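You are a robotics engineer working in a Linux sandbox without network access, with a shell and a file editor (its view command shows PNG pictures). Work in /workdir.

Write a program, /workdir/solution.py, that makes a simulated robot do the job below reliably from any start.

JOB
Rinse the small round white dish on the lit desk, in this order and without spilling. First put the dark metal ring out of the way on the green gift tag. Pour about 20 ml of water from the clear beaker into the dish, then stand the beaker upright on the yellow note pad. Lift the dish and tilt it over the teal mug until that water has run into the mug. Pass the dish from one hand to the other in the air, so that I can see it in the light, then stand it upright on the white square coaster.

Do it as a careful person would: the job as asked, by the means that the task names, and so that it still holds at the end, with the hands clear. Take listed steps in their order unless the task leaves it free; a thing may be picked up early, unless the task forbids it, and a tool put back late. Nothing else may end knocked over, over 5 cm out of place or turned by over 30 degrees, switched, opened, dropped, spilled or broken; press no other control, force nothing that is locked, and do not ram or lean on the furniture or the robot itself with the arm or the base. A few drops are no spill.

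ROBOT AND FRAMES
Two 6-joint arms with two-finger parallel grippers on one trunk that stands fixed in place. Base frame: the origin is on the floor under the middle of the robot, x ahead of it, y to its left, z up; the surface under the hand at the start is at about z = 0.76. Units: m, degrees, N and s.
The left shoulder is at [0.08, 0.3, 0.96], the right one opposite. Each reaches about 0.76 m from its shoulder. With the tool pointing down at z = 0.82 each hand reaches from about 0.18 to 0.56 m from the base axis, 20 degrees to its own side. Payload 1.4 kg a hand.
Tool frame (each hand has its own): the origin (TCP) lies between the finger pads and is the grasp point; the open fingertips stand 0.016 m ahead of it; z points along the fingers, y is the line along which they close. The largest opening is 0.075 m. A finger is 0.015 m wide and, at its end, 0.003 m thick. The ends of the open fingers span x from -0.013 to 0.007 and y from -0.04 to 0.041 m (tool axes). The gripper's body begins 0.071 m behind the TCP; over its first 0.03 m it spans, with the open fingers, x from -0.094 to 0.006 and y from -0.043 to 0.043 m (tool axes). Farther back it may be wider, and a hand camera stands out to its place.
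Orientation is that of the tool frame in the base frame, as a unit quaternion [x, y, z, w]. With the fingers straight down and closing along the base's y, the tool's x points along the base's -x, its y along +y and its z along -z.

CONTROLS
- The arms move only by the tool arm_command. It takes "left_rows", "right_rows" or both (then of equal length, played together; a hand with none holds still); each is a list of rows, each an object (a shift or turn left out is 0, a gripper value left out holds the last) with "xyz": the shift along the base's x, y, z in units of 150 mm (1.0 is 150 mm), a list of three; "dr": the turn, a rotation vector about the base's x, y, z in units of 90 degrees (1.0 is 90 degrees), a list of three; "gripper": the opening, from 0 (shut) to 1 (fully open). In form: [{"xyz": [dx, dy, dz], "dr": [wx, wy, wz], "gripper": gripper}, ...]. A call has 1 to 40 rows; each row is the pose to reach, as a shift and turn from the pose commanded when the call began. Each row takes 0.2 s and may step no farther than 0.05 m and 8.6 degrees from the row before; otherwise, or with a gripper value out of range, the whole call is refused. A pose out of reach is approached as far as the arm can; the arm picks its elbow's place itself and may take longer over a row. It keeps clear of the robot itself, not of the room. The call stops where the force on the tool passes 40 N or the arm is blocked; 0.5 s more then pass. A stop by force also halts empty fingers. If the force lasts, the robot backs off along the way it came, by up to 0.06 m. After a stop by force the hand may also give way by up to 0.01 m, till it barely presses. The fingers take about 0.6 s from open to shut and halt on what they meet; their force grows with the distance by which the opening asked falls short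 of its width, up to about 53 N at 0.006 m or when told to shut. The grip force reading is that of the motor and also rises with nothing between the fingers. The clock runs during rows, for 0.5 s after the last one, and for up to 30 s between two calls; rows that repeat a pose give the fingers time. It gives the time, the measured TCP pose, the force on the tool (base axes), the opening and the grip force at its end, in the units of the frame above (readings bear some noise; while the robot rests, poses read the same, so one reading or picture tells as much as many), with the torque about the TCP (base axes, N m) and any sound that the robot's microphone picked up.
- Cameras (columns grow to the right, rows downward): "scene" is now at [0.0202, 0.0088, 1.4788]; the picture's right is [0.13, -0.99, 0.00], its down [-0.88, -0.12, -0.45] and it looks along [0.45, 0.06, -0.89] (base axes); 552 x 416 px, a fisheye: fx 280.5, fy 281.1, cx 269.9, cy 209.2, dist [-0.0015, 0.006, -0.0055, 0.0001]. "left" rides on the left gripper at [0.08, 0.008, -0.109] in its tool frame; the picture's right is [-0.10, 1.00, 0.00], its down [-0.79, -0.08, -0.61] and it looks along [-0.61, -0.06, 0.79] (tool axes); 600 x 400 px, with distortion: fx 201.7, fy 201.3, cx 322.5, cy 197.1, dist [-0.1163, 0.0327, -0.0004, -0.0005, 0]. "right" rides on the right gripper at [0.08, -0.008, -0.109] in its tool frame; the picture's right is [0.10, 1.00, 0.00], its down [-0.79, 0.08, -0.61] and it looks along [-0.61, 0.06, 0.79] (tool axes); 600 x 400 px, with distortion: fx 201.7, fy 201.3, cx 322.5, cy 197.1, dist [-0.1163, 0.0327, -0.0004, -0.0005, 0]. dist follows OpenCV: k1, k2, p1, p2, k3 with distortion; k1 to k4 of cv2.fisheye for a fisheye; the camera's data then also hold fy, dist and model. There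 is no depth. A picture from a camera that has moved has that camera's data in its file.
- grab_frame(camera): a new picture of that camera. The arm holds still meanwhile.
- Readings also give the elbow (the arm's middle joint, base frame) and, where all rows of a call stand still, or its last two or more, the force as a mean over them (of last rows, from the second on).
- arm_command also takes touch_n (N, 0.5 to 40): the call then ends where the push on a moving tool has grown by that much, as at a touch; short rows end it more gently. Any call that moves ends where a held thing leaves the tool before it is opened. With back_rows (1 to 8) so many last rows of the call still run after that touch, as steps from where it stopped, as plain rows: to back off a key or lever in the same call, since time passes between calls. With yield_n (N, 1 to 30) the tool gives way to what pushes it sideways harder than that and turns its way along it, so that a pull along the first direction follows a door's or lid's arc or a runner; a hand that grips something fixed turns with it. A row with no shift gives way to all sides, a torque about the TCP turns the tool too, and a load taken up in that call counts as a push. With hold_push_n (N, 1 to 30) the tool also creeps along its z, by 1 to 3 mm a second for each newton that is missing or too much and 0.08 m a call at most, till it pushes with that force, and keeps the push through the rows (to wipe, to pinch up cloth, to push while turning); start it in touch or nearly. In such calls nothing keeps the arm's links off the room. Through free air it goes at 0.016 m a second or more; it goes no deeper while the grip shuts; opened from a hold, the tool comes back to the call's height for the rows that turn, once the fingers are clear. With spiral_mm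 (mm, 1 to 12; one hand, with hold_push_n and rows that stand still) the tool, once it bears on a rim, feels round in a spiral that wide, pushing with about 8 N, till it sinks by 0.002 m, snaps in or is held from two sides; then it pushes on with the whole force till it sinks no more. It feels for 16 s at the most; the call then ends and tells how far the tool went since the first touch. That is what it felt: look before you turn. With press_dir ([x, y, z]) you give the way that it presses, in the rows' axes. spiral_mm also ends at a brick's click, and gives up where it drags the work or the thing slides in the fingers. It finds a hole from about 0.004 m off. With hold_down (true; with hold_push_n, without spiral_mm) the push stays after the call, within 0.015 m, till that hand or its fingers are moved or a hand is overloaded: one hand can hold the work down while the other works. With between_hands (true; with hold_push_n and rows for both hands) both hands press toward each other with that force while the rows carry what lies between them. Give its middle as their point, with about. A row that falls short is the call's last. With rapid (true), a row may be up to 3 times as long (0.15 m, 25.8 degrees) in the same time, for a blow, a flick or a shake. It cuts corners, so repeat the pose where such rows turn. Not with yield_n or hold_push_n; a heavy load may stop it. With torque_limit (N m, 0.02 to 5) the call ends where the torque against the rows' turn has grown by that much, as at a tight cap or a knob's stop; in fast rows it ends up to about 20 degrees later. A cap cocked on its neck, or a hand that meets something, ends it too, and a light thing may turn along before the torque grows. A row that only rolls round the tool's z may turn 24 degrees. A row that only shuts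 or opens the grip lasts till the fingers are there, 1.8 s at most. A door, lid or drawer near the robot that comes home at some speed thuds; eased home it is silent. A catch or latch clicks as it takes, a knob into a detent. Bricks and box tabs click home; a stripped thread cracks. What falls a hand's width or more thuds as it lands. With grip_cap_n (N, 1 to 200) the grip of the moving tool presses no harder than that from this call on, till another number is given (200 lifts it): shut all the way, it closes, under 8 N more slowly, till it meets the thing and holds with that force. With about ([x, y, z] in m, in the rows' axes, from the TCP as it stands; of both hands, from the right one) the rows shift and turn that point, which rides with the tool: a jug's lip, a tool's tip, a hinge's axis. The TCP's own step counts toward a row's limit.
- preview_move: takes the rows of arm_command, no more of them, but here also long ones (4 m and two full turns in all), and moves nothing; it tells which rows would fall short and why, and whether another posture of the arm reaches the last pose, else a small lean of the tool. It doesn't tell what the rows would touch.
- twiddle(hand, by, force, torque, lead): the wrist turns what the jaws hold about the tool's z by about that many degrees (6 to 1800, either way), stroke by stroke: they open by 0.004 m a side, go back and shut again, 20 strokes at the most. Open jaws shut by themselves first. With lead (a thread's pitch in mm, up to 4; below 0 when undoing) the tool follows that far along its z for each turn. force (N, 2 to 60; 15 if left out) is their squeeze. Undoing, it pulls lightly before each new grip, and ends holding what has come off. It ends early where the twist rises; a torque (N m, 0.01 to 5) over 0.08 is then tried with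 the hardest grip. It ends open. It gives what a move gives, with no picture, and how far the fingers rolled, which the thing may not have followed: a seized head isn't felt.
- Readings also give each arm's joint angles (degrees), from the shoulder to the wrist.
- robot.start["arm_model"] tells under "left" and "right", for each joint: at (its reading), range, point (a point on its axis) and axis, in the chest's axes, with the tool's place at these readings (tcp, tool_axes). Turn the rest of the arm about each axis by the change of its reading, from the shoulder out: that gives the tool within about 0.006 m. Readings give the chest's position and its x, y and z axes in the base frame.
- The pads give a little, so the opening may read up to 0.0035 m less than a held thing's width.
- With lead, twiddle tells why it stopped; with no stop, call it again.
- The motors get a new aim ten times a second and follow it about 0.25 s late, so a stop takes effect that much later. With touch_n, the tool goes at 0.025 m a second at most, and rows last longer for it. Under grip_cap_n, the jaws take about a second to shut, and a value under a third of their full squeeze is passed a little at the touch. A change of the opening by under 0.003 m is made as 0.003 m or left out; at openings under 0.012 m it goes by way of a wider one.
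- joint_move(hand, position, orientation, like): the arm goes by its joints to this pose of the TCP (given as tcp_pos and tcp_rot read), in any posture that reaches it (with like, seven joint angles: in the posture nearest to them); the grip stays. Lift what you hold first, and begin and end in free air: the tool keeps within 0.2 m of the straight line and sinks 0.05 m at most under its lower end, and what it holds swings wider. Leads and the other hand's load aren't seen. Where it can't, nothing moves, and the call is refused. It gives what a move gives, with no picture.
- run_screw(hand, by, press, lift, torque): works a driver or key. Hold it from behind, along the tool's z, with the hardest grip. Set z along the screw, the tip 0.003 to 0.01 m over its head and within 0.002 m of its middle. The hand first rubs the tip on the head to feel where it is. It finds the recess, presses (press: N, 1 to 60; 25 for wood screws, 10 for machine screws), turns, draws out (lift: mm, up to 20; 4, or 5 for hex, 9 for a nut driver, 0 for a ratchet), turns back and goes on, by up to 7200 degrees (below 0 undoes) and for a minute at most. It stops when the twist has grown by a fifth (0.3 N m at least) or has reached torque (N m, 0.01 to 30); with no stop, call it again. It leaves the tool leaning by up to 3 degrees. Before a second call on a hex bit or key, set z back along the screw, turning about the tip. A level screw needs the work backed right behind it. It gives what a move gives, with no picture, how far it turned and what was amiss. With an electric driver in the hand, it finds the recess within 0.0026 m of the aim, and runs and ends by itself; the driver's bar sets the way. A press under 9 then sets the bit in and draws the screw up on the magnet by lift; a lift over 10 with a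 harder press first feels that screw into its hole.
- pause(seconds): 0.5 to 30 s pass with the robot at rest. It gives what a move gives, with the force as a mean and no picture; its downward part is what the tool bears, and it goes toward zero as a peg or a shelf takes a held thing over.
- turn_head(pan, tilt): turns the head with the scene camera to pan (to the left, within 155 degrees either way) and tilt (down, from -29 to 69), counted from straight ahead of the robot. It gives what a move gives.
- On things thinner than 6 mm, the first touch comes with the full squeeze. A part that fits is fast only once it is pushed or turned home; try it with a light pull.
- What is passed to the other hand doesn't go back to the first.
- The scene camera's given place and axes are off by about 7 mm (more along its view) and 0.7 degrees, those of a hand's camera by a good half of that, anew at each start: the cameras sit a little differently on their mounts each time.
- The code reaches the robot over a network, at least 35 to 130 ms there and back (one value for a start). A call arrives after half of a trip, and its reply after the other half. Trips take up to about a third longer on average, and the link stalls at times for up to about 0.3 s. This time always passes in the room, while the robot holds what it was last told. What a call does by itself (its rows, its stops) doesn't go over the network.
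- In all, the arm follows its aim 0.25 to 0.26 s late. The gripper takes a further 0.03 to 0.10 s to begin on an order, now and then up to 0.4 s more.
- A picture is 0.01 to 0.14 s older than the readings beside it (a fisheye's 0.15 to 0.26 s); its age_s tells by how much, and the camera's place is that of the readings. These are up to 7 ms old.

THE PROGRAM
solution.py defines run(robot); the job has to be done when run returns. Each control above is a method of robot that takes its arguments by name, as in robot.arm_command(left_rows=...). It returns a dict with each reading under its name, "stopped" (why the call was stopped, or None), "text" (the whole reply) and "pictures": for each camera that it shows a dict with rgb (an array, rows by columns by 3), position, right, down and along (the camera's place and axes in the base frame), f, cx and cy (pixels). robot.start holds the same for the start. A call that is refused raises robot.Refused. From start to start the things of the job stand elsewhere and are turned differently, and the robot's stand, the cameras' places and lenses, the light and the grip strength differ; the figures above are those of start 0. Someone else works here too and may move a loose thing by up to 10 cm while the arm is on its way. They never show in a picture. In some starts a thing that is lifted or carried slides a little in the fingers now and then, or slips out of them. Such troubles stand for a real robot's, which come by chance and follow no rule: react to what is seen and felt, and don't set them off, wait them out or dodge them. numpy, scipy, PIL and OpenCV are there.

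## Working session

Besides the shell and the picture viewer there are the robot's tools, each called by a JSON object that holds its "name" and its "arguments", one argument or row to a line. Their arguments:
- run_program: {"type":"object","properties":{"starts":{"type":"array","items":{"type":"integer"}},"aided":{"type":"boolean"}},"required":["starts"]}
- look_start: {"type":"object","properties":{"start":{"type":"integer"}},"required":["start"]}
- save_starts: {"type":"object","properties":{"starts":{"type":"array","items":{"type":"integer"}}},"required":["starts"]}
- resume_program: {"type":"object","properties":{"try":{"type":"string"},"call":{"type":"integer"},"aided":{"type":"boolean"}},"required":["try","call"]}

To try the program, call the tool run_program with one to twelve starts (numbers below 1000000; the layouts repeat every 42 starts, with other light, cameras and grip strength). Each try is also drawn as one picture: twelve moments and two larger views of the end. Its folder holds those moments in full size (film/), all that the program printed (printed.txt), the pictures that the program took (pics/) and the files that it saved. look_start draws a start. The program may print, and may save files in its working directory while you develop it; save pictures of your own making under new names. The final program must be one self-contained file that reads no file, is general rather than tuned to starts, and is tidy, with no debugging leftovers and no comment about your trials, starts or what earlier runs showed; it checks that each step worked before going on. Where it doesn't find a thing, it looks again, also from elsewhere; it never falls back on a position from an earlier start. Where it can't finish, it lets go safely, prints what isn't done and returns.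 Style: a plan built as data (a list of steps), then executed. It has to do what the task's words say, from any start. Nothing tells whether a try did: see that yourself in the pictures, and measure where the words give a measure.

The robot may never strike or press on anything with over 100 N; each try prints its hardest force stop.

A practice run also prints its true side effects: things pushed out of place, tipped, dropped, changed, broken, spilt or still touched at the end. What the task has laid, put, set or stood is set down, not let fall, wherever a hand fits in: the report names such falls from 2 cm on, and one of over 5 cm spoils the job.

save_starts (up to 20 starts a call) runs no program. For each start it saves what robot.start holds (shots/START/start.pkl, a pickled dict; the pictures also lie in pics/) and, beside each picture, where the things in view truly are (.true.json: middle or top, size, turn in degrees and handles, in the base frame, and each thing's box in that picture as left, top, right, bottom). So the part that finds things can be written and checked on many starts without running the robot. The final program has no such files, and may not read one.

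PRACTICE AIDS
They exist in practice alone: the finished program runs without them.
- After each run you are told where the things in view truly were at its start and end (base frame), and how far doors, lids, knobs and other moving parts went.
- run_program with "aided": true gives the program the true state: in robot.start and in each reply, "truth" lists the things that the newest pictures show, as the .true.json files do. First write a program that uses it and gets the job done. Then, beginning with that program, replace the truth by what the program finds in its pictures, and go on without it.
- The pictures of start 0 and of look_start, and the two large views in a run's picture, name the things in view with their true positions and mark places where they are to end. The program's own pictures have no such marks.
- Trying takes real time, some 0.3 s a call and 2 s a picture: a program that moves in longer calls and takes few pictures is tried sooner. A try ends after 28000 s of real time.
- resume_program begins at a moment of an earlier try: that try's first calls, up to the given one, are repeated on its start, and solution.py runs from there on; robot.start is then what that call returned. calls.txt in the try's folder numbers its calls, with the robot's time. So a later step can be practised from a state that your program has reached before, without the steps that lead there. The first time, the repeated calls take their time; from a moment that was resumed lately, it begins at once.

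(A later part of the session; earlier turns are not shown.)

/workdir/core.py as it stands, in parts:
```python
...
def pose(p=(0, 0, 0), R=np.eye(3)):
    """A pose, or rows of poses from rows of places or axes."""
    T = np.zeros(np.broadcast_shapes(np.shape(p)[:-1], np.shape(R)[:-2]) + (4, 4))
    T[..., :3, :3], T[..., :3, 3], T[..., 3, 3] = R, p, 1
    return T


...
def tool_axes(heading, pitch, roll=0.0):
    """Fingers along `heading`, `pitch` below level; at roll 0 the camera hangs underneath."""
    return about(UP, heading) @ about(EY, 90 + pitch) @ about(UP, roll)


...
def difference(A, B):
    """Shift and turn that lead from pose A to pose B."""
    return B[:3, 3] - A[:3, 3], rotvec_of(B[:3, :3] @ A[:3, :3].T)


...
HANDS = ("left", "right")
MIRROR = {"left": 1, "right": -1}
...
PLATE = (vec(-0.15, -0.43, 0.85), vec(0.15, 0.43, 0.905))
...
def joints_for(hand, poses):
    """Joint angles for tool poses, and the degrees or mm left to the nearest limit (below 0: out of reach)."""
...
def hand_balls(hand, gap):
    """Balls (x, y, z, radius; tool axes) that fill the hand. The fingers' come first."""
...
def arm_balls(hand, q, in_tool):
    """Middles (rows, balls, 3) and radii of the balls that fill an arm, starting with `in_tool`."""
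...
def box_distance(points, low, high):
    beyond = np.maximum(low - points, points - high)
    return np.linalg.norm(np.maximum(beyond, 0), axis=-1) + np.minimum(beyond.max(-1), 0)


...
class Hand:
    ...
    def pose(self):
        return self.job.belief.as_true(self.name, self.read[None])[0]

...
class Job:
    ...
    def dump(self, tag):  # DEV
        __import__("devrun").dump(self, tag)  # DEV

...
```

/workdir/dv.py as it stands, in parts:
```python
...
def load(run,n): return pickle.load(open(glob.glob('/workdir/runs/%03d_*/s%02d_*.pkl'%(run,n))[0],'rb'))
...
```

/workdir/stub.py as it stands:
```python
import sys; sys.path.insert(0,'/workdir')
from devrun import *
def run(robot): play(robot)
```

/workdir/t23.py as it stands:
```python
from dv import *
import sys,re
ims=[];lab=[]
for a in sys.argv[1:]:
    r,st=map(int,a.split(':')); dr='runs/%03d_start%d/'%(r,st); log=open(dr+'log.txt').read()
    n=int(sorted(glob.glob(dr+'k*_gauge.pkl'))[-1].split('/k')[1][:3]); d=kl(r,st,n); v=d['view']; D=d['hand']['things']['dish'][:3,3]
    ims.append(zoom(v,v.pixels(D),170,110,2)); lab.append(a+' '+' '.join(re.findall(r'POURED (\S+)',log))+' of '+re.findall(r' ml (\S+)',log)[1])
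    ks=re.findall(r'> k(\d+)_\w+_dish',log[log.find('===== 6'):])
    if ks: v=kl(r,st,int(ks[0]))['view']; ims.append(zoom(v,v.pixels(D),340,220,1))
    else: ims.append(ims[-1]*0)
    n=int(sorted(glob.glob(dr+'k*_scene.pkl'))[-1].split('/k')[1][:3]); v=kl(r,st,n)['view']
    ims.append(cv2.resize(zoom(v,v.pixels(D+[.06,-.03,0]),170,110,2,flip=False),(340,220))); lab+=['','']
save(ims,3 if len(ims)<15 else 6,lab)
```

{"name": "run_program", "arguments": {
  "starts": [2,3,5,8,12,15,16,17]
}}

```text
start 2: the program ran to its end; ended at 257 s after 134 calls; force stops 0; side effects: none; picture: runs/026_start2/film.png
truly, at the start (base frame, m): napkin ring middle [0.47, 0.03, 0.773], turned -90.0 degrees; gift tag middle [0.575, 0.047, 0.761], turned -19.0 degrees; water beaker middle [0.47, 0.17, 0.815], turned -90.0 degrees; pin dish middle [0.47, 0.03, 0.773], turned -90.0 degrees; note pad middle [0.565, 0.165, 0.766], turned -90.0 degrees; mug middle [0.52, -0.139, 0.807], turned 113.0 degrees; blank coaster middle [0.681, -0.097, 0.762], turned 6.0 degrees; bookplate middle [0.55, -0.4, 0.761], turned -94.0 degrees; copy paper stack middle [0.587, 0.36, 0.776], turned -90.0 degrees; stapler head middle [0.518, -0.54, 0.808], turned to -0.0 degrees (shut 0.0, open 12.0); desk light switch middle [0.638, -0.158, 0.866], slid to 0.012 (shut 0.0, open 0.012); stapler middle [0.52, -0.54, 0.78], turned -90.0 degrees; desk top drawer middle [0.597, 0.223, 0.663], slid to 0.0 (shut 0.0, open 0.368); printer test page button middle [0.68, 0.465, 0.912], slid to -0.0 (shut 0.0, open 0.002); printer power button middle [0.68, 0.495, 0.912], slid to -0.0 (shut 0.0, open 0.002); printer middle [0.661, 0.36, 0.834], turned -90.0 degrees
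truly, at the end (base frame, m): napkin ring middle [0.581, 0.045, 0.77], turned -83.0 degrees; gift tag middle [0.575, 0.047, 0.761], turned -19.0 degrees; water beaker middle [0.568, 0.165, 0.827], turned -84.0 degrees; pin dish middle [0.682, -0.098, 0.777], turned -17.0 degrees; note pad middle [0.565, 0.165, 0.766], turned -90.0 degrees; mug middle [0.52, -0.139, 0.807], turned 113.0 degrees; blank coaster middle [0.681, -0.097, 0.762], turned 6.0 degrees; stapler head middle [0.518, -0.54, 0.808], turned to -0.0 degrees (shut 0.0, open 12.0); bookplate middle [0.55, -0.4, 0.761], turned -94.0 degrees; stapler middle [0.52, -0.54, 0.78], turned -90.0 degrees; copy paper stack middle [0.587, 0.36, 0.776], turned -90.0 degrees; hole punch lever middle [0.537, -0.67, 0.883], turned to -0.0 degrees (shut 0.0, open 32.0); printer test page button middle [0.68, 0.465, 0.912], slid to -0.0 (shut 0.0, open 0.002); desk light switch middle [0.638, -0.158, 0.866], slid to 0.012 (shut 0.0, open 0.012); hole punch ram middle [0.56, -0.67, 0.797], slid to -0.0 (shut 0.0, open 0.016)
truly, parts that move: stapler head turns from 0 (shut) to 12 (open) degrees: -0 at the start, -0 to -0 on the way, -0 at the end; desk light switch slides from 0 (shut) to 12 (open) mm: 12 at the start, 12 to 12 on the way, 12 at the end; desk top drawer slides from 0 (shut) to 368 (open) mm: 0 at the start, 0 to 0 on the way, 0 at the end; printer test page button slides from 0 (shut) to 2 (open) mm: -0 at the start, -0 to -0 on the way, -0 at the end; printer power button slides from 0 (shut) to 2 (open) mm: -0 at the start, -0 to -0 on the way, -0 at the end; hole punch lever turns from 0 (shut) to 32 (open) degrees: -0 at the start, -0 to -0 on the way, -0 at the end; desk middle drawer slides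 from 0 (shut) to 368 (open) mm: 0 at the start, 0 to 0 on the way, 0 at the end; hole punch ram slides from 0 (shut) to 16 (open) mm: -0 at the start, -0 to -0 on the way, -0 at the end

start 3: the program ran to its end; ended at 243 s after 137 calls; force stops 0; side effects: none; picture: runs/026_start3/film.png
truly, at the start (base frame, m): napkin ring middle [0.42, -0.02, 0.773], turned -90.0 degrees; gift tag middle [0.548, -0.009, 0.761], turned -70.0 degrees; water beaker middle [0.42, 0.12, 0.815], turned -90.0 degrees; pin dish middle [0.42, -0.02, 0.773], turned -90.0 degrees; note pad middle [0.515, 0.085, 0.766], turned 83.0 degrees; mug middle [0.401, -0.215, 0.807], turned -176.0 degrees; blank coaster middle [0.655, -0.022, 0.762], turned -179.0 degrees; copy paper stack middle [0.537, 0.31, 0.776], turned -90.0 degrees; desk light switch middle [0.588, -0.208, 0.866], slid to 0.012 (shut 0.0, open 0.012); bookplate middle [0.5, -0.45, 0.761], turned -94.0 degrees; printer test page button middle [0.63, 0.415, 0.912], slid to -0.0 (shut 0.0, open 0.002); printer power button middle [0.63, 0.445, 0.912], slid to -0.0 (shut 0.0, open 0.002); desk top drawer middle [0.547, 0.173, 0.663], slid to 0.0 (shut 0.0, open 0.368); printer middle [0.611, 0.31, 0.834], turned -90.0 degrees; stapler head middle [0.468, -0.59, 0.808], turned to -0.0 degrees (shut 0.0, open 12.0); stapler middle [0.47, -0.59, 0.78], turned -90.0 degrees
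truly, at the end (base frame, m): napkin ring middle [0.552, -0.007, 0.77], turned -87.0 degrees; gift tag middle [0.548, -0.009, 0.761], turned -70.0 degrees; water beaker middle [0.518, 0.084, 0.827], turned -115.0 degrees; pin dish middle [0.654, -0.021, 0.777], turned 151.0 degrees; note pad middle [0.515, 0.085, 0.766], turned 83.0 degrees; mug middle [0.401, -0.215, 0.807], turned -176.0 degrees; blank coaster middle [0.655, -0.022, 0.762], turned -179.0 degrees; bookplate middle [0.5, -0.45, 0.761], turned -94.0 degrees; stapler head middle [0.468, -0.59, 0.808], turned to -0.0 degrees (shut 0.0, open 12.0); copy paper stack middle [0.537, 0.31, 0.776], turned -90.0 degrees; stapler middle [0.47, -0.59, 0.78], turned -90.0 degrees; printer test page button middle [0.63, 0.415, 0.912], slid to -0.0 (shut 0.0, open 0.002); printer power button middle [0.63, 0.445, 0.912], slid to -0.0 (shut 0.0, open 0.002); hole punch lever middle [0.487, -0.72, 0.883], turned to -0.0 degrees (shut 0.0, open 32.0); printer middle [0.611, 0.31, 0.834], turned -90.0 degrees; hole punch ram middle [0.51, -0.72, 0.797], slid to -0.0 (shut 0.0, open 0.016)
truly, parts that move: desk light switch slides from 0 (shut) to 12 (open) mm: 12 at the start, 12 to 12 on the way, 12 at the end; printer test page button slides from 0 (shut) to 2 (open) mm: -0 at the start, -0 to -0 on the way, -0 at the end; printer power button slides from 0 (shut) to 2 (open) mm: -0 at the start, -0 to -0 on the way, -0 at the end; desk top drawer slides from 0 (shut) to 368 (open) mm: 0 at the start, 0 to 0 on the way, 0 at the end; stapler head turns from 0 (shut) to 12 (open) degrees: -0 at the start, -0 to -0 on the way, -0 at the end; hole punch lever turns from 0 (shut) to 32 (open) degrees: -0 at the start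, -0 to -0 on the way, -0 at the end; desk middle drawer slides from 0 (shut) to 368 (open) mm: 0 at the start, 0 to 0 on the way, 0 at the end; hole punch ram slides from 0 (shut) to 16 (open) mm: -0 at the start, -0 to -0 on the way, -0 at the end

start 5: the program ran to its end; ended at 277 s after 143 calls; force stops 0; side effects: none; picture: runs/026_start5/film.png
truly, at the start (base frame, m): napkin ring middle [0.42, 0.03, 0.773], turned -90.0 degrees; gift tag middle [0.638, 0.092, 0.761], turned -115.0 degrees; water beaker middle [0.42, 0.134, 0.815], turned -99.0 degrees; pin dish middle [0.42, 0.03, 0.773], turned -90.0 degrees; note pad middle [0.535, 0.081, 0.766], turned 1.0 degrees; mug middle [0.481, -0.133, 0.807], turned 132.0 degrees; blank coaster middle [0.612, -0.062, 0.762], turned -179.0 degrees; copy paper stack middle [0.537, 0.36, 0.776], turned -90.0 degrees; bookplate middle [0.5, -0.4, 0.761], turned -94.0 degrees; desk light switch middle [0.588, -0.158, 0.866], slid to 0.012 (shut 0.0, open 0.012); stapler head middle [0.468, -0.54, 0.808], turned to -0.0 degrees (shut 0.0, open 12.0); stapler middle [0.47, -0.54, 0.78], turned -90.0 degrees; desk top drawer middle [0.547, 0.223, 0.663], slid to 0.0 (shut 0.0, open 0.368); printer test page button middle [0.63, 0.465, 0.912], slid to -0.0 (shut 0.0, open 0.002); printer power button middle [0.63, 0.495, 0.912], slid to -0.0 (shut 0.0, open 0.002); printer middle [0.611, 0.36, 0.834], turned -90.0 degrees
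truly, at the end (base frame, m): napkin ring middle [0.639, 0.091, 0.77], turned -119.0 degrees; gift tag middle [0.638, 0.092, 0.761], turned -115.0 degrees; water beaker middle [0.538, 0.079, 0.827], turned -124.0 degrees; pin dish middle [0.611, -0.063, 0.777], turned -174.0 degrees; note pad middle [0.535, 0.081, 0.766], turned 1.0 degrees; mug middle [0.481, -0.133, 0.807], turned 132.0 degrees; blank coaster middle [0.612, -0.062, 0.762], turned -179.0 degrees; stapler head middle [0.468, -0.54, 0.808], turned to -0.0 degrees (shut 0.0, open 12.0); bookplate middle [0.5, -0.4, 0.761], turned -94.0 degrees; copy paper stack middle [0.537, 0.36, 0.776], turned -90.0 degrees; stapler middle [0.47, -0.54, 0.78], turned -90.0 degrees; printer test page button middle [0.63, 0.465, 0.912], slid to -0.0 (shut 0.0, open 0.002); hole punch lever middle [0.487, -0.67, 0.883], turned to -0.0 degrees (shut 0.0, open 32.0); printer power button middle [0.63, 0.495, 0.912], slid to -0.0 (shut 0.0, open 0.002); hole punch ram middle [0.51, -0.67, 0.797], slid to -0.0 (shut 0.0, open 0.016); hole punch middle [0.5, -0.67, 0.791], turned -90.0 degrees
truly, parts that move: desk light switch slides from 0 (shut) to 12 (open) mm: 12 at the start, 12 to 12 on the way, 12 at the end; stapler head turns from 0 (shut) to 12 (open) degrees: -0 at the start, -0 to -0 on the way, -0 at the end; desk top drawer slides from 0 (shut) to 368 (open) mm: 0 at the start, 0 to 0 on the way, 0 at the end; printer test page button slides from 0 (shut) to 2 (open) mm: -0 at the start, -0 to -0 on the way, -0 at the end; printer power button slides from 0 (shut) to 2 (open) mm: -0 at the start, -0 to -0 on the way, -0 at the end; hole punch lever turns from 0 (shut) to 32 (open) degrees: -0 at the start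, -0 to -0 on the way, -0 at the end; hole punch ram slides from 0 (shut) to 16 (open) mm: -0 at the start, -0 to -0 on the way, -0 at the end; desk middle drawer slides from 0 (shut) to 368 (open) mm: 0 at the start, 0 to 0 on the way, 0 at the end

start 8: the program ran to its end; ended at 263 s after 139 calls; force stops 0; side effects: none; picture: runs/026_start8/film.png
truly, at the start (base frame, m): napkin ring middle [0.42, -0.02, 0.773], turned -90.0 degrees; gift tag middle [0.624, 0.044, 0.761], turned 66.0 degrees; water beaker middle [0.42, 0.12, 0.815], turned -90.0 degrees; pin dish middle [0.42, -0.02, 0.773], turned -90.0 degrees; note pad middle [0.515, 0.115, 0.766], turned -90.0 degrees; mug middle [0.427, -0.179, 0.807], turned -130.0 degrees; blank coaster middle [0.614, -0.087, 0.762], turned -101.0 degrees; copy paper stack middle [0.537, 0.31, 0.776], turned -90.0 degrees; desk light switch middle [0.588, -0.208, 0.866], slid to 0.012 (shut 0.0, open 0.012); bookplate middle [0.5, -0.45, 0.761], turned -94.0 degrees; printer test page button middle [0.63, 0.415, 0.912], slid to -0.0 (shut 0.0, open 0.002); printer power button middle [0.63, 0.445, 0.912], slid to -0.0 (shut 0.0, open 0.002); desk top drawer middle [0.547, 0.173, 0.663], slid to 0.0 (shut 0.0, open 0.368); printer middle [0.611, 0.31, 0.834], turned -90.0 degrees; stapler head middle [0.468, -0.59, 0.808], turned to -0.0 degrees (shut 0.0, open 12.0); stapler middle [0.47, -0.59, 0.78], turned -90.0 degrees
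truly, at the end (base frame, m): napkin ring middle [0.627, 0.043, 0.77], turned -90.0 degrees; gift tag middle [0.624, 0.044, 0.761], turned 66.0 degrees; water beaker middle [0.515, 0.116, 0.827], turned -51.0 degrees; pin dish middle [0.614, -0.088, 0.777], turned 8.0 degrees; note pad middle [0.515, 0.115, 0.766], turned -90.0 degrees; mug middle [0.427, -0.179, 0.807], turned -130.0 degrees; blank coaster middle [0.614, -0.087, 0.762], turned -101.0 degrees; bookplate middle [0.5, -0.45, 0.761], turned -94.0 degrees; copy paper stack middle [0.537, 0.31, 0.776], turned -90.0 degrees; stapler head middle [0.468, -0.59, 0.808], turned to -0.0 degrees (shut 0.0, open 12.0); printer test page button middle [0.63, 0.415, 0.912], slid to -0.0 (shut 0.0, open 0.002); stapler middle [0.47, -0.59, 0.78], turned -90.0 degrees; desk light switch middle [0.588, -0.208, 0.866], slid to 0.012 (shut 0.0, open 0.012); printer power button middle [0.63, 0.445, 0.912], slid to -0.0 (shut 0.0, open 0.002); hole punch lever middle [0.487, -0.72, 0.883], turned to -0.0 degrees (shut 0.0, open 32.0); printer middle [0.611, 0.31, 0.834], turned -90.0 degrees
truly, parts that move: desk light switch slides from 0 (shut) to 12 (open) mm: 12 at the start, 12 to 12 on the way, 12 at the end; printer test page button slides from 0 (shut) to 2 (open) mm: -0 at the start, -0 to -0 on the way, -0 at the end; printer power button slides from 0 (shut) to 2 (open) mm: -0 at the start, -0 to -0 on the way, -0 at the end; desk top drawer slides from 0 (shut) to 368 (open) mm: 0 at the start, 0 to 0 on the way, 0 at the end; stapler head turns from 0 (shut) to 12 (open) degrees: -0 at the start, -0 to -0 on the way, -0 at the end; desk middle drawer slides from 0 (shut) to 368 (open) mm: 0 at the start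, 0 to 0 on the way, 0 at the end; hole punch ram slides from 0 (shut) to 16 (open) mm: -0 at the start, -0 to -0 on the way, -0 at the end; hole punch lever turns from 0 (shut) to 32 (open) degrees: -0 at the start, -0 to -0 on the way, -0 at the end

start 12: the program ran to its end; ended at 292 s after 159 calls; force stops 0; side effects: none; picture: runs/026_start12/film.png
truly, at the start (base frame, m): napkin ring middle [0.42, -0.07, 0.773], turned -90.0 degrees; gift tag middle [0.651, -0.004, 0.761], turned -114.0 degrees; water beaker middle [0.381, 0.029, 0.815], turned 1.0 degrees; pin dish middle [0.42, -0.07, 0.773], turned -90.0 degrees; note pad middle [0.515, 0.065, 0.766], turned -90.0 degrees; mug middle [0.399, -0.246, 0.807], turned 79.0 degrees; blank coaster middle [0.583, -0.166, 0.762], turned -133.0 degrees; copy paper stack middle [0.537, 0.26, 0.776], turned -90.0 degrees; printer power button middle [0.63, 0.395, 0.912], slid to -0.0 (shut 0.0, open 0.002); folded glasses middle [0.43, 0.56, 0.781], turned -140.0 degrees; bookplate middle [0.5, -0.5, 0.761], turned -94.0 degrees; printer middle [0.611, 0.26, 0.834], turned -90.0 degrees; computer power button middle [0.488, 0.6, 0.874], slid to -0.0 (shut 0.0, open 0.002); desk top drawer middle [0.547, 0.123, 0.663], slid to 0.0 (shut 0.0, open 0.368); printer toner lid middle [0.758, 0.26, 0.914], turned to -0.0 degrees (shut 0.0, open 80.0); stapler head middle [0.468, -0.64, 0.808], turned to -0.0 degrees (shut 0.0, open 12.0)
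truly, at the end (base frame, m): napkin ring middle [0.656, -0.004, 0.77], turned -111.0 degrees; gift tag middle [0.651, -0.004, 0.761], turned -114.0 degrees; water beaker middle [0.516, 0.064, 0.827], turned 51.0 degrees; pin dish middle [0.582, -0.168, 0.777], turned 35.0 degrees; note pad middle [0.515, 0.065, 0.766], turned -90.0 degrees; mug middle [0.399, -0.246, 0.807], turned 79.0 degrees; blank coaster middle [0.583, -0.166, 0.762], turned -133.0 degrees; bookplate middle [0.5, -0.5, 0.761], turned -94.0 degrees; desk light switch middle [0.588, -0.258, 0.866], slid to 0.012 (shut 0.0, open 0.012); copy paper stack middle [0.537, 0.26, 0.776], turned -90.0 degrees; printer test page button middle [0.63, 0.365, 0.912], slid to -0.0 (shut 0.0, open 0.002); printer power button middle [0.63, 0.395, 0.912], slid to -0.0 (shut 0.0, open 0.002); stapler head middle [0.468, -0.64, 0.808], turned to -0.0 degrees (shut 0.0, open 12.0); stapler middle [0.47, -0.64, 0.78], turned -90.0 degrees
truly, parts that move: printer power button slides from 0 (shut) to 2 (open) mm: -0 at the start, -0 to -0 on the way, -0 at the end; computer power button slides from 0 (shut) to 2 (open) mm: -0 at the start, -0 to -0 on the way, -0 at the end; desk top drawer slides from 0 (shut) to 368 (open) mm: 0 at the start, 0 to 0 on the way, 0 at the end; printer toner lid turns from 0 (shut) to 80 (open) degrees: -0 at the start, -0 to -0 on the way, -0 at the end; stapler head turns from 0 (shut) to 12 (open) degrees: -0 at the start, -0 to -0 on the way, -0 at the end; desk light switch slides from 0 (shut) to 12 (open) mm: 12 at the start, 12 to 12 on the way, 12 at the end; desk middle drawer slides from 0 (shut) to 368 (open) mm: 0 at the start, 0 to 0 on the way, 0 at the end; printer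 test page button slides from 0 (shut) to 2 (open) mm: -0 at the start, -0 to -0 on the way, -0 at the end
Setback in 'pour 20 ml into the dish': the left arm was stopped: it fell short.
Setback in 'pour 20 ml into the dish': the left arm was stopped: it fell short.
Setback in 'pour 20 ml into the dish': the left arm was stopped: it fell short.

start 15: the program ran to its end; ended at 257 s after 140 calls; force stops 0; side effects: none; picture: runs/026_start15/film.png
truly, at the start (base frame, m): napkin ring middle [0.47, -0.02, 0.773], turned -90.0 degrees; gift tag middle [0.695, -0.048, 0.761], turned -166.0 degrees; water beaker middle [0.459, 0.07, 0.815], turned 1.0 degrees; pin dish middle [0.47, -0.02, 0.773], turned -90.0 degrees; note pad middle [0.565, 0.115, 0.766], turned -90.0 degrees; mug middle [0.426, -0.162, 0.807], turned -76.0 degrees; blank coaster middle [0.599, -0.073, 0.762], turned -80.0 degrees; copy paper stack middle [0.587, 0.31, 0.776], turned -90.0 degrees; bookplate middle [0.55, -0.45, 0.761], turned -94.0 degrees; desk light switch middle [0.638, -0.208, 0.866], slid to 0.012 (shut 0.0, open 0.012); printer test page button middle [0.68, 0.415, 0.912], slid to -0.0 (shut 0.0, open 0.002); printer power button middle [0.68, 0.445, 0.912], slid to -0.0 (shut 0.0, open 0.002); stapler head middle [0.518, -0.59, 0.808], turned to -0.0 degrees (shut 0.0, open 12.0); desk top drawer middle [0.597, 0.173, 0.663], slid to 0.0 (shut 0.0, open 0.368); stapler middle [0.52, -0.59, 0.78], turned -90.0 degrees; folded glasses middle [0.48, 0.61, 0.781], turned -140.0 degrees
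truly, at the end (base frame, m): napkin ring middle [0.693, -0.046, 0.77], turned -86.0 degrees; gift tag middle [0.695, -0.048, 0.761], turned -166.0 degrees; water beaker middle [0.567, 0.113, 0.827], turned 20.0 degrees; pin dish middle [0.602, -0.074, 0.777], turned 46.0 degrees; note pad middle [0.565, 0.115, 0.766], turned -90.0 degrees; mug middle [0.492, -0.167, 0.807], turned -81.0 degrees; blank coaster middle [0.599, -0.073, 0.762], turned -80.0 degrees; bookplate middle [0.55, -0.45, 0.761], turned -94.0 degrees; stapler head middle [0.518, -0.59, 0.808], turned to -0.0 degrees (shut 0.0, open 12.0); copy paper stack middle [0.587, 0.31, 0.776], turned -90.0 degrees; stapler middle [0.52, -0.59, 0.78], turned -90.0 degrees; printer test page button middle [0.68, 0.415, 0.912], slid to -0.0 (shut 0.0, open 0.002); desk light switch middle [0.638, -0.208, 0.866], slid to 0.012 (shut 0.0, open 0.012); printer power button middle [0.68, 0.445, 0.912], slid to -0.0 (shut 0.0, open 0.002); hole punch lever middle [0.537, -0.72, 0.883], turned to -0.0 degrees (shut 0.0, open 32.0)
truly, parts that move: desk light switch slides from 0 (shut) to 12 (open) mm: 12 at the start, 12 to 12 on the way, 12 at the end; printer test page button slides from 0 (shut) to 2 (open) mm: -0 at the start, -0 to -0 on the way, -0 at the end; printer power button slides from 0 (shut) to 2 (open) mm: -0 at the start, -0 to -0 on the way, -0 at the end; stapler head turns from 0 (shut) to 12 (open) degrees: -0 at the start, -0 to -0 on the way, -0 at the end; desk top drawer slides from 0 (shut) to 368 (open) mm: 0 at the start, 0 to 0 on the way, 0 at the end; computer power button slides from 0 (shut) to 2 (open) mm: -0 at the start, -0 to -0 on the way, -0 at the end; hole punch lever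 turns from 0 (shut) to 32 (open) degrees: -0 at the start, -0 to -0 on the way, -0 at the end; desk middle drawer slides from 0 (shut) to 368 (open) mm: 0 at the start, 0 to 0 on the way, 0 at the end

start 16: the program ran to its end; ended at 266 s after 151 calls; force stops 0; side effects: none; picture: runs/026_start16/film.png
truly, at the start (base frame, m): napkin ring middle [0.42, 0.03, 0.773], turned -90.0 degrees; gift tag middle [0.54, 0.085, 0.761], turned -90.0 degrees; water beaker middle [0.398, 0.13, 0.815], turned -14.0 degrees; pin dish middle [0.42, 0.03, 0.773], turned -90.0 degrees; note pad middle [0.515, 0.165, 0.766], turned -90.0 degrees; mug middle [0.4, -0.087, 0.807], turned -23.0 degrees; blank coaster middle [0.58, -0.086, 0.762], turned -18.0 degrees; copy paper stack middle [0.537, 0.36, 0.776], turned -90.0 degrees; bookplate middle [0.5, -0.4, 0.761], turned -94.0 degrees; desk light switch middle [0.588, -0.158, 0.866], slid to 0.012 (shut 0.0, open 0.012); stapler head middle [0.468, -0.54, 0.808], turned to -0.0 degrees (shut 0.0, open 12.0); stapler middle [0.47, -0.54, 0.78], turned -90.0 degrees; desk top drawer middle [0.547, 0.223, 0.663], slid to 0.0 (shut 0.0, open 0.368); printer test page button middle [0.63, 0.465, 0.912], slid to -0.0 (shut 0.0, open 0.002); printer power button middle [0.63, 0.495, 0.912], slid to -0.0 (shut 0.0, open 0.002); printer middle [0.611, 0.36, 0.834], turned -90.0 degrees
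truly, at the end (base frame, m): napkin ring middle [0.551, 0.087, 0.77], turned -58.0 degrees; gift tag middle [0.54, 0.085, 0.761], turned -90.0 degrees; water beaker middle [0.516, 0.166, 0.827], turned -20.0 degrees; pin dish middle [0.578, -0.086, 0.777], turned -1.0 degrees; note pad middle [0.515, 0.165, 0.766], turned -90.0 degrees; mug middle [0.461, -0.139, 0.807], turned -21.0 degrees; blank coaster middle [0.58, -0.086, 0.762], turned -19.0 degrees; stapler head middle [0.468, -0.54, 0.808], turned to -0.0 degrees (shut 0.0, open 12.0); bookplate middle [0.5, -0.4, 0.761], turned -94.0 degrees; copy paper stack middle [0.537, 0.36, 0.776], turned -90.0 degrees; stapler middle [0.47, -0.54, 0.78], turned -90.0 degrees; printer test page button middle [0.63, 0.465, 0.912], slid to -0.0 (shut 0.0, open 0.002); hole punch lever middle [0.487, -0.67, 0.883], turned to -0.0 degrees (shut 0.0, open 32.0); printer power button middle [0.63, 0.495, 0.912], slid to -0.0 (shut 0.0, open 0.002); desk light switch middle [0.588, -0.158, 0.866], slid to 0.012 (shut 0.0, open 0.012); hole punch ram middle [0.51, -0.67, 0.797], slid to -0.0 (shut 0.0, open 0.016)
truly, parts that move: desk light switch slides from 0 (shut) to 12 (open) mm: 12 at the start, 12 to 12 on the way, 12 at the end; stapler head turns from 0 (shut) to 12 (open) degrees: -0 at the start, -0 to -0 on the way, -0 at the end; desk top drawer slides from 0 (shut) to 368 (open) mm: 0 at the start, 0 to 0 on the way, 0 at the end; printer test page button slides from 0 (shut) to 2 (open) mm: -0 at the start, -0 to -0 on the way, -0 at the end; printer power button slides from 0 (shut) to 2 (open) mm: -0 at the start, -0 to -0 on the way, -0 at the end; hole punch lever turns from 0 (shut) to 32 (open)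 degrees: -0 at the start, -0 to -0 on the way, -0 at the end; hole punch ram slides from 0 (shut) to 16 (open) mm: -0 at the start, -0 to -0 on the way, -0 at the end; desk middle drawer slides from 0 (shut) to 368 (open) mm: 0 at the start, 0 to 0 on the way, 0 at the end

start 17: the program ran to its end; ended at 250 s after 141 calls; force stops 0; side effects: none; picture: runs/026_start17/film.png
truly, at the start (base frame, m): napkin ring middle [0.47, -0.07, 0.773], turned -90.0 degrees; gift tag middle [0.605, -0.063, 0.761], turned 16.0 degrees; water beaker middle [0.47, 0.07, 0.815], turned -90.0 degrees; pin dish middle [0.47, -0.07, 0.773], turned -90.0 degrees; note pad middle [0.565, 0.065, 0.766], turned -90.0 degrees; mug middle [0.478, -0.254, 0.807], turned 9.0 degrees; blank coaster middle [0.622, -0.193, 0.762], turned -20.0 degrees; copy paper stack middle [0.587, 0.26, 0.776], turned -90.0 degrees; desk light switch middle [0.638, -0.258, 0.866], slid to 0.012 (shut 0.0, open 0.012); bookplate middle [0.55, -0.5, 0.761], turned -94.0 degrees; printer test page button middle [0.68, 0.365, 0.912], slid to -0.0 (shut 0.0, open 0.002); folded glasses middle [0.48, 0.56, 0.781], turned -140.0 degrees; printer power button middle [0.68, 0.395, 0.912], slid to -0.0 (shut 0.0, open 0.002); computer power button middle [0.538, 0.6, 0.874], slid to -0.0 (shut 0.0, open 0.002); desk top drawer middle [0.597, 0.123, 0.663], slid to 0.0 (shut 0.0, open 0.368); printer middle [0.661, 0.26, 0.834], turned -90.0 degrees
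truly, at the end (base frame, m): napkin ring middle [0.607, -0.062, 0.77], turned -90.0 degrees; gift tag middle [0.605, -0.063, 0.761], turned 16.0 degrees; water beaker middle [0.565, 0.066, 0.827], turned -78.0 degrees; pin dish middle [0.622, -0.193, 0.777], turned 180.0 degrees; note pad middle [0.565, 0.065, 0.766], turned -90.0 degrees; mug middle [0.478, -0.254, 0.807], turned 9.0 degrees; blank coaster middle [0.622, -0.193, 0.762], turned -20.0 degrees; bookplate middle [0.55, -0.5, 0.761], turned -94.0 degrees; copy paper stack middle [0.587, 0.26, 0.776], turned -90.0 degrees; desk light switch middle [0.638, -0.258, 0.866], slid to 0.012 (shut 0.0, open 0.012); stapler head middle [0.518, -0.64, 0.808], turned to -0.0 degrees (shut 0.0, open 12.0); printer test page button middle [0.68, 0.365, 0.912], slid to -0.0 (shut 0.0, open 0.002); printer power button middle [0.68, 0.395, 0.912], slid to -0.0 (shut 0.0, open 0.002); stapler middle [0.52, -0.64, 0.78], turned -90.0 degrees
truly, parts that move: desk light switch slides from 0 (shut) to 12 (open) mm: 12 at the start, 12 to 12 on the way, 12 at the end; printer test page button slides from 0 (shut) to 2 (open) mm: -0 at the start, -0 to -0 on the way, -0 at the end; printer power button slides from 0 (shut) to 2 (open) mm: -0 at the start, -0 to -0 on the way, -0 at the end; computer power button slides from 0 (shut) to 2 (open) mm: -0 at the start, -0 to -0 on the way, -0 at the end; desk top drawer slides from 0 (shut) to 368 (open) mm: 0 at the start, 0 to 0 on the way, 0 at the end; stapler head turns from 0 (shut) to 12 (open) degrees: -0 at the start, -0 to -0 on the way, -0 at the end; desk middle drawer slides from 0 (shut) to 368 (open) mm: 0 at the start, 0 to 0 on the way, 0 at the end; printer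 toner lid turns from 0 (shut) to 80 (open) degrees: -0 at the start, -0 to -0 on the way, -0 at the end
```

```bash
cd /workdir; grep -n -E "SETBACK|MOVED|SHORT|!!|RESYNC|^hidden|^moved" runs/026_*/log.txt | cut -c1-420; python t23.py 26:2 26:3 26:5 26:8 26:12 26:15 26:16 26:17
```

```text
runs/026_start12/log.txt:175:!! call 46 arm_command None None clock: 86.7 / left_tcp_pos: [0.3174, 0.0783, 0.8776] / left_tcp_rot: [0.124, 0.856, -0.098, 0.491] / left_force: [2.1, 0.1, 2.6] / left_ft_torque: [0.04, 0.12, -0.11] / left_finger_gap: 0.0749 / left_finger_force: 0.0 / left_joint angles: [51.3, -5.8, 0.0, 155.9, -26.0, 117.2, 20.2] / left_elbow: [0.0562, 0.305, 1.223] / left hand out of reach, approached 
runs/026_start12/log.txt:176:SHORT [18.7 28.7 26.8] [1.5 2.9 1.7] q [[ 59.   5. 158. -41. 123.  23.]
runs/026_start12/log.txt:186:SETBACK pour 20 ml into the dish the left arm was stopped: it fell short
runs/026_start12/log.txt:188:RESYNC [ 0.0004  0.0013 -0.0058  0.3246  0.375   0.489 ]
runs/026_start12/log.txt:220:!! call 52 arm_command None None clock: 99.7 / left_tcp_pos: [0.3162, 0.0842, 0.8818] / left_tcp_rot: [0.12, 0.856, -0.095, 0.494] / left_force: [-0.4, 2.6, 3.0] / left_ft_torque: [0.07, 0.06, -0.02] / left_finger_gap: 0.0749 / left_finger_force: 0.1 / left_joint angles: [51.1, -7.9, 0.0, 156.5, -24.7, 117.6, 20.1] / left_elbow: [0.05, 0.3129, 1.221] / left hand out of reach, approached a
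runs/026_start12/log.txt:221:SHORT [17.5 34.6 31. ] [1.5 2.6 2.3] q [[ 59.   5. 158. -41. 123.  23.]
runs/026_start12/log.txt:231:SETBACK pour 20 ml into the dish the left arm was stopped: it fell short
runs/026_start12/log.txt:233:RESYNC [ 0.002   0.0029 -0.0055  0.2544  0.7418 -0.0157]
runs/026_start12/log.txt:265:!! call 58 arm_command None None clock: 112.7 / left_tcp_pos: [0.3156, 0.0795, 0.8847] / left_tcp_rot: [0.124, 0.854, -0.095, 0.496] / left_force: [0.4, 1.4, 2.3] / left_ft_torque: [0.07, 0.06, -0.05] / left_finger_gap: 0.0749 / left_finger_force: 0.0 / left_joint angles: [52.0, -7.8, 0.0, 155.8, -24.2, 118.2, 20.1] / left_elbow: [0.0501, 0.3119, 1.2221] / left hand out of reach, approach
runs/026_start12/log.txt:266:SHORT [16.9 29.9 33.9] [1.7 2.2 1.9] q [[ 59.   5. 158. -41. 123.  23.]
runs/026_start12/log.txt:276:SETBACK pour 20 ml into the dish the left arm was stopped: it fell short
runs/026_start12/log.txt:278:RESYNC [-0.0006  0.0024 -0.0071 -0.0386  0.1578  0.4853]
runs/026_start12/log.txt:359:hidden dish 
runs/026_start15/log.txt:144:MOVED mug
runs/026_start16/log.txt:143:MOVED mug
runs/026_start16/log.txt:174:!! call 45 arm_command None None clock: 88.1 / left_tcp_pos: [0.3262, 0.1343, 0.8501] / left_tcp_rot: [0.041, 0.868, 0.018, 0.494] / left_force: [0.3, 0.8, 2.9] / left_ft_torque: [0.11, 0.09, -0.08] / left_finger_gap: 0.075 / left_finger_force: 0.0 / left_joint angles: [49.0, -0.9, 0.0, 157.8, -24.9, 129.9, 25.2] / left_elbow: [0.0699, 0.288, 1.2239] / left hand out of reach, approached a
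runs/026_start16/log.txt:236:hidden dish 
runs/026_start16/log.txt:271:hidden dish 
```

View /workdir/v/m.png

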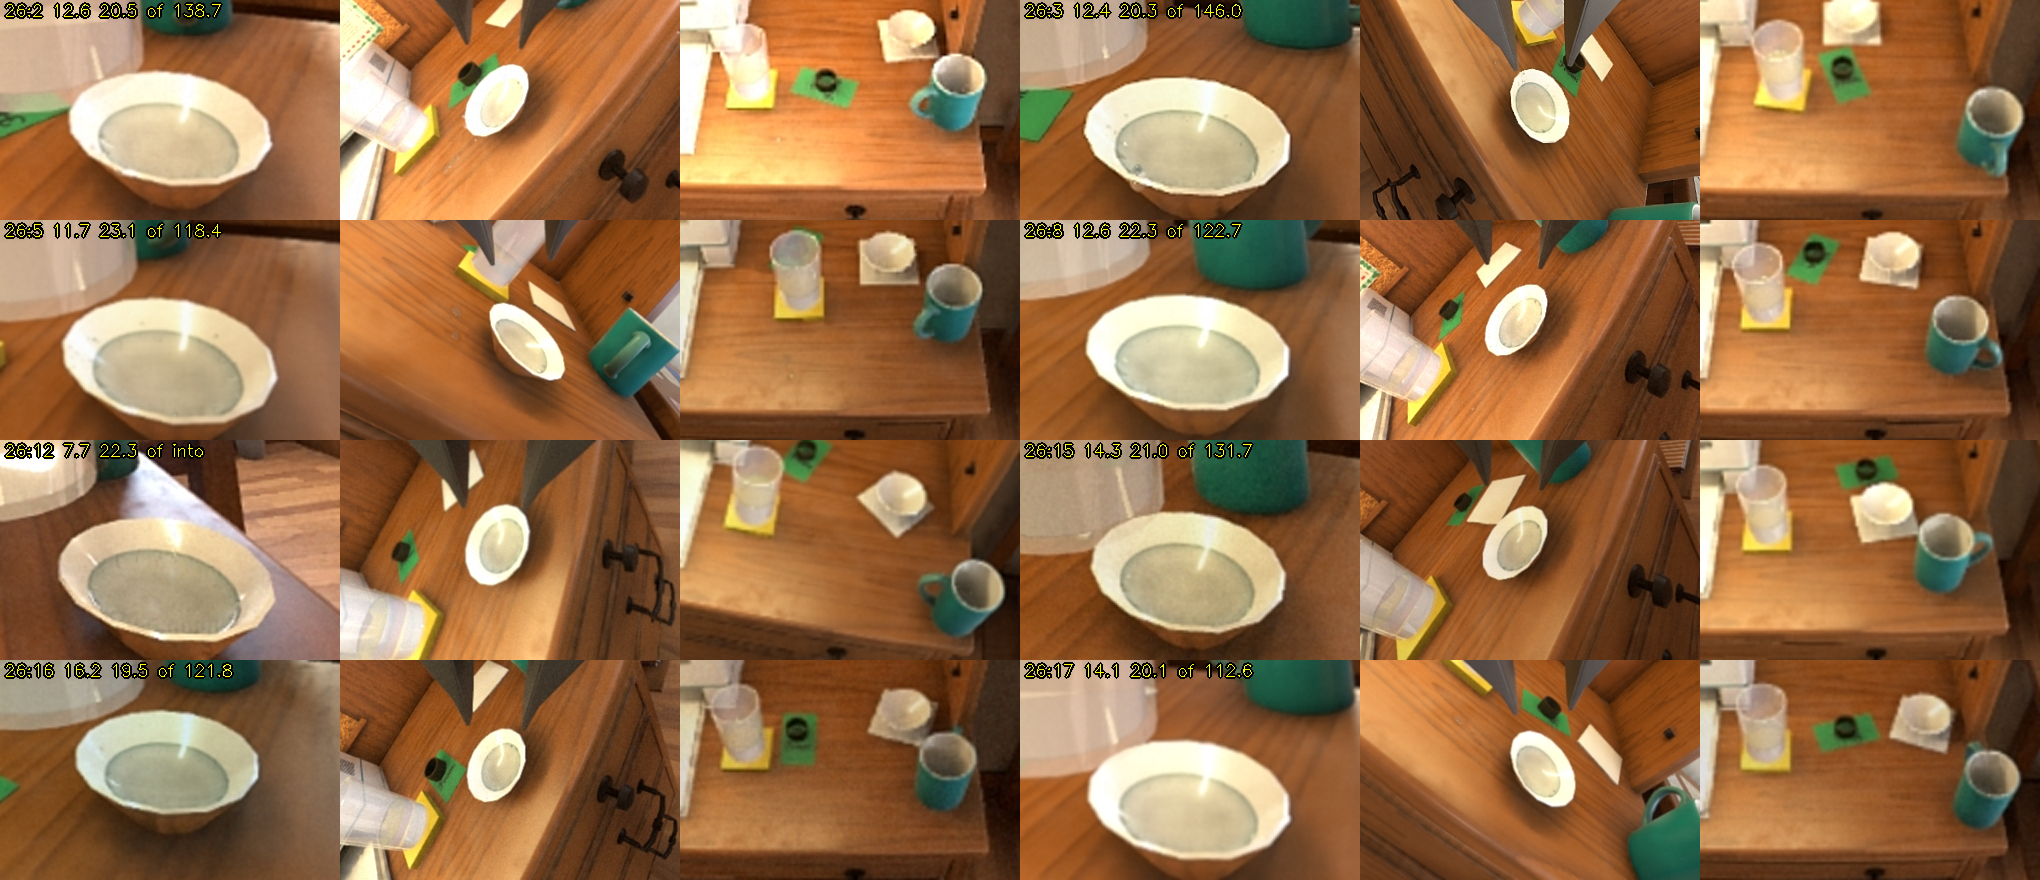

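```bash
cd /workdir && grep -h '!!' runs/026_start12/log.txt runs/026_start16/log.txt | sed 's/.*left_joint angles/J/' | cut -c1-330; sed -n 160,178p runs/026_start12/log.txt | cut -c1-220; sed -n 160,180p runs/026_start16/log.txt | cut -c1-220; grep -h '!!' runs/0[12]*/log.txt | grep -v "^$" | grep -o "\(left\|right\) hand out of reach[^/]*" | cut -c1-200 | sort | uniq -c | sort -rn | head -20
```

```text
J: [51.3, -5.8, 0.0, 155.9, -26.0, 117.2, 20.2] / left_elbow: [0.0562, 0.305, 1.223] / left hand out of reach, approached as far as the arm can: row 14 (row 14: the arm would meet the robot's body; short by 0.007 m and 1.0 degrees) / right_tcp_pos: [0.281, -0.3685, 0.9817] / right_tcp_rot: [0.001, 0.946, -0.011, 0.325] / right_f
J: [51.1, -7.9, 0.0, 156.5, -24.7, 117.6, 20.1] / left_elbow: [0.05, 0.3129, 1.221] / left hand out of reach, approached as far as the arm can: row 14 (row 14: the arm would meet the robot's body; short by 0.012 m and 1.0 degrees) / right_tcp_pos: [0.2809, -0.3686, 0.9814] / right_tcp_rot: [0.001, 0.946, -0.01, 0.324] / right_fo
J: [52.0, -7.8, 0.0, 155.8, -24.2, 118.2, 20.1] / left_elbow: [0.0501, 0.3119, 1.2221] / left hand out of reach, approached as far as the arm can: row 14 (row 14: the arm would meet the robot's body; short by 0.009 m and 1.0 degrees) / right_tcp_pos: [0.2801, -0.3682, 0.9808] / right_tcp_rot: [0.002, 0.946, -0.011, 0.324] / righ
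J: [49.0, -0.9, 0.0, 157.8, -24.9, 129.9, 25.2] / left_elbow: [0.0699, 0.288, 1.2239] / left hand out of reach, approached as far as the arm can: row 17 (row 17: the arm would meet the robot's body; short by 0.007 m and 1.0 degrees) / right_tcp_pos: [0.2916, -0.3712, 0.9716] / right_tcp_rot: [0.018, 0.955, 0.026, 0.297] / right_
survey coaster score 0.94  [ 0.5933 -0.1735  0.76  ] [-0. -0.]
  > k023_scene
plan beaker left 28 0.055 2.14 0.43 0.61 -19.64503168422143
plan beaker left 28 0.065 1.35 0.20 0.61 -19.64503168422143
plan beaker left 33 0.055 2.37 0.18 0.61 -24.64503168422143
plan beaker left 33 0.065 1.86 0.12 0.61 -29.64503168422143
plan beaker left 38 0.055 4.18 0.11 0.61 -39.64503168422143
plan beaker left 38 0.065 2.33 0.06 0.61 -39.64503168422143
plan beaker right 28 0.055 1.95 0.43 1.23 38.87054423709585
plan beaker right 28 0.065 1.17 0.22 1.18 38.87054423709585
plan beaker right 33 0.055 2.23 0.21 1.12 43.87054423709585
plan beaker right 33 0.065 1.73 0.16 1.08 43.87054423709585
plan beaker right 38 0.055 4.12 0.15 1.08 43.87054423709585
plan beaker right 38 0.065 2.29 0.08 1.06 43.87054423709585
path left free 0.017
!! call 46 arm_command None None clock: 86.7 / left_tcp_pos: [0.3174, 0.0783, 0.8776] / left_tcp_rot: [0.124, 0.856, -0.098, 0.491] / left_force: [2.1, 0.1, 2.6] / left_ft_torque: [0.04, 0.12, -0.11] / left_finger_gap: 0
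SHORT [18.7 28.7 26.8] [1.5 2.9 1.7] q [[ 59.   5. 158. -41. 123.  23.]
 [ 51.  -6. 156. -26. 117.  20.]] clock: 86.7
left_tcp_pos: [0.3174, 0.0783, 0.8776]
  > k023_scene
plan beaker left 28 0.055 2.28 0.31 0.46 -0.5509434443432255
plan beaker left 28 0.065 1.48 0.09 0.46 -0.5509434443432255
plan beaker left 33 0.055 2.52 0.08 0.46 -0.5509434443432255
plan beaker left 33 0.065 2.00 0.06 0.46 -5.5509434443432255
plan beaker left 38 0.055 4.31 0.06 0.46 -10.550943444343226
plan beaker left 38 0.065 2.46 0.06 0.46 -10.550943444343226
plan beaker right 28 0.055 1.88 0.53 2.87 51.169052294528164
plan beaker right 28 0.065 1.11 0.37 2.85 51.169052294528164
plan beaker right 33 0.055 2.21 0.34 3.01 51.169052294528164
plan beaker right 33 0.065 1.71 0.29 2.87 51.169052294528164
plan beaker right 38 0.055 4.11 0.27 2.79 51.169052294528164
plan beaker right 38 0.065 2.28 0.09 2.42 51.169052294528164
path left free 0.017
!! call 45 arm_command None None clock: 88.1 / left_tcp_pos: [0.3262, 0.1343, 0.8501] / left_tcp_rot: [0.041, 0.868, 0.018, 0.494] / left_force: [0.3, 0.8, 2.9] / left_ft_torque: [0.11, 0.09, -0.08] / left_finger_gap: 0.
drive left 88.1 to [0.3258 0.1341 0.845 ] off [5.4 2.6 5.8] [ 0.3  1.4 -0.1] bias [ 1.23  1.24  0.99 -1.5   1.    0.65] gap 0.075
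look left turn [-0.19 -0.25 -0.28] sd [0.08 0.18 0.13] doubt 0.6 True
  > k024_left_beaker
spot left beaker score 0.73 off [-3.2 -2.7 -1. ] sd [0.4 0.2 0.2]
drive left 90.4 to [0.3546 0.1325 0.83  ] off [-1.6  4.5  1.1] [0.9 1.6 0.1] bias [ 1.5   1.5   1.32 -1.5   1.5   0.66] gap 0.075
look left turn [-0.01  0.07 -0.32] sd [0.08 0.14 0.15] doubt 0.6 True
      1 left hand out of reach, approached as far as the arm can: row 17 (row 17: the arm would meet the robot's body; short by 0.007 m and 1.0 degrees) 
      1 left hand out of reach, approached as far as the arm can: row 14 (row 14: the arm would meet the robot's body; short by 0.012 m and 1.0 degrees) 
      1 left hand out of reach, approached as far as the arm can: row 14 (row 14: the arm would meet the robot's body; short by 0.009 m and 1.0 degrees) 
      1 left hand out of reach, approached as far as the arm can: row 14 (row 14: the arm would meet the robot's body; short by 0.007 m and 1.0 degrees) 
```

```bash
cd /workdir && cat > solution.py <<'E'
import sys; sys.path.insert(0,'/workdir')
from core import *
import pickle
def run(robot):
    rng=np.random.default_rng(1); out=[]; s=robot.start
    while len(out)<260:
        h=HANDS[len(out)%2]; m=MIRROR[h]
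        C=pose(s[h+'_tcp_pos'],Rotation.from_quat(s[h+'_tcp_rot']).as_matrix())
        hd,p,r=m*rng.uniform(-70,15),rng.uniform(20,75),rng.choice([0,0,rng.uniform(-100,100)])
        y,z=m*rng.uniform(-.1,.35),rng.uniform(.77,.93)
        P=pose(np.c_[np.linspace(.43,.235,40),np.full(40,y),np.full(40,z)],tool_axes(hd,p,r))
        q,sl=joints_for(h,P)
        if sl[0]<5: continue
        mid,rad=arm_balls(h,q,hand_balls(h,.075)); d=(box_distance(mid,*PLATE)-rad).min(1)
        if d[0]<.05 or d[sl>1].min()>.02: continue
        rows=[{'xyz':(a/.15).tolist(),'dr':(b/90).tolist()} for a,b in (difference(C,T) for T in P)]
        try: t=robot.preview_move(**{h+'_rows':rows})['text']
        except robot.Refused as e: t='REFUSED '+str(e)
        out.append((h,P,t))
    pickle.dump(out,open('prev.pkl','wb'))
E
```

```text
(no output)
```

{"name": "run_program", "arguments": {
  "starts": [12]
}}

```text
start 12: the program ran to its end; ended at 23 s after 260 calls; force stops 0; side effects: none; picture: runs/027_start12/film.png
truly, at the start (base frame, m): napkin ring middle [0.42, -0.07, 0.773], turned -90.0 degrees; gift tag middle [0.651, -0.004, 0.761], turned -114.0 degrees; water beaker middle [0.381, 0.029, 0.815], turned 1.0 degrees; pin dish middle [0.42, -0.07, 0.773], turned -90.0 degrees; note pad middle [0.515, 0.065, 0.766], turned -90.0 degrees; mug middle [0.399, -0.246, 0.807], turned 79.0 degrees; blank coaster middle [0.583, -0.166, 0.762], turned -133.0 degrees; copy paper stack middle [0.537, 0.26, 0.776], turned -90.0 degrees; printer power button middle [0.63, 0.395, 0.912], slid to -0.0 (shut 0.0, open 0.002); folded glasses middle [0.43, 0.56, 0.781], turned -140.0 degrees; bookplate middle [0.5, -0.5, 0.761], turned -94.0 degrees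; printer middle [0.611, 0.26, 0.834], turned -90.0 degrees; computer power button middle [0.488, 0.6, 0.874], slid to -0.0 (shut 0.0, open 0.002); desk top drawer middle [0.547, 0.123, 0.663], slid to 0.0 (shut 0.0, open 0.368); printer toner lid middle [0.758, 0.26, 0.914], turned to -0.0 degrees (shut 0.0, open 80.0); stapler head middle [0.468, -0.64, 0.808], turned to -0.0 degrees (shut 0.0, open 12.0)
truly, at the end (base frame, m): napkin ring middle [0.42, -0.07, 0.773], turned -90.0 degrees; gift tag middle [0.651, -0.004, 0.761], turned -114.0 degrees; water beaker middle [0.381, 0.029, 0.815], turned 1.0 degrees; pin dish middle [0.42, -0.07, 0.773], turned -90.0 degrees; note pad middle [0.515, 0.065, 0.766], turned -90.0 degrees; mug middle [0.399, -0.246, 0.807], turned 79.0 degrees; blank coaster middle [0.583, -0.166, 0.762], turned -133.0 degrees; copy paper stack middle [0.537, 0.26, 0.776], turned -90.0 degrees; printer power button middle [0.63, 0.395, 0.912], slid to -0.0 (shut 0.0, open 0.002); folded glasses middle [0.43, 0.56, 0.781], turned -140.0 degrees; bookplate middle [0.5, -0.5, 0.761], turned -94.0 degrees; printer middle [0.611, 0.26, 0.834], turned -90.0 degrees; computer power button middle [0.488, 0.6, 0.874], slid to -0.0 (shut 0.0, open 0.002); desk top drawer middle [0.547, 0.123, 0.663], slid to 0.0 (shut 0.0, open 0.368); printer toner lid middle [0.758, 0.26, 0.914], turned to -0.0 degrees (shut 0.0, open 80.0); stapler head middle [0.468, -0.64, 0.808], turned to -0.0 degrees (shut 0.0, open 12.0)
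truly, parts that move: printer power button slides from 0 (shut) to 2 (open) mm: -0 at the start, -0 to -0 on the way, -0 at the end; computer power button slides from 0 (shut) to 2 (open) mm: -0 at the start, -0 to -0 on the way, -0 at the end; desk top drawer slides from 0 (shut) to 368 (open) mm: 0 at the start, 0 to 0 on the way, 0 at the end; printer toner lid turns from 0 (shut) to 80 (open) degrees: -0 at the start, -0 to -0 on the way, -0 at the end; stapler head turns from 0 (shut) to 12 (open) degrees: -0 at the start, -0 to -0 on the way, -0 at the end
```

```bash
cd /workdir && cp stub.py solution.py; python - <<'E'
import pickle
o=pickle.load(open('runs/027_start12/prev.pkl','rb'))
for h,P,t in o[:4]: print(h,t[:500]); print()
E
```

```text
left every row is in reach

right every row is in reach

left left hand would fall short: row 26, 27, 28, 29, 30, 31, 32, 33, 34, 35, 36, 37, 38, 39, 40 (row 26: the arm would meet the robot's body; short by 0.006 m and 0.0 degrees; no clear posture reaches the last pose from here)

right every row is in reach
```

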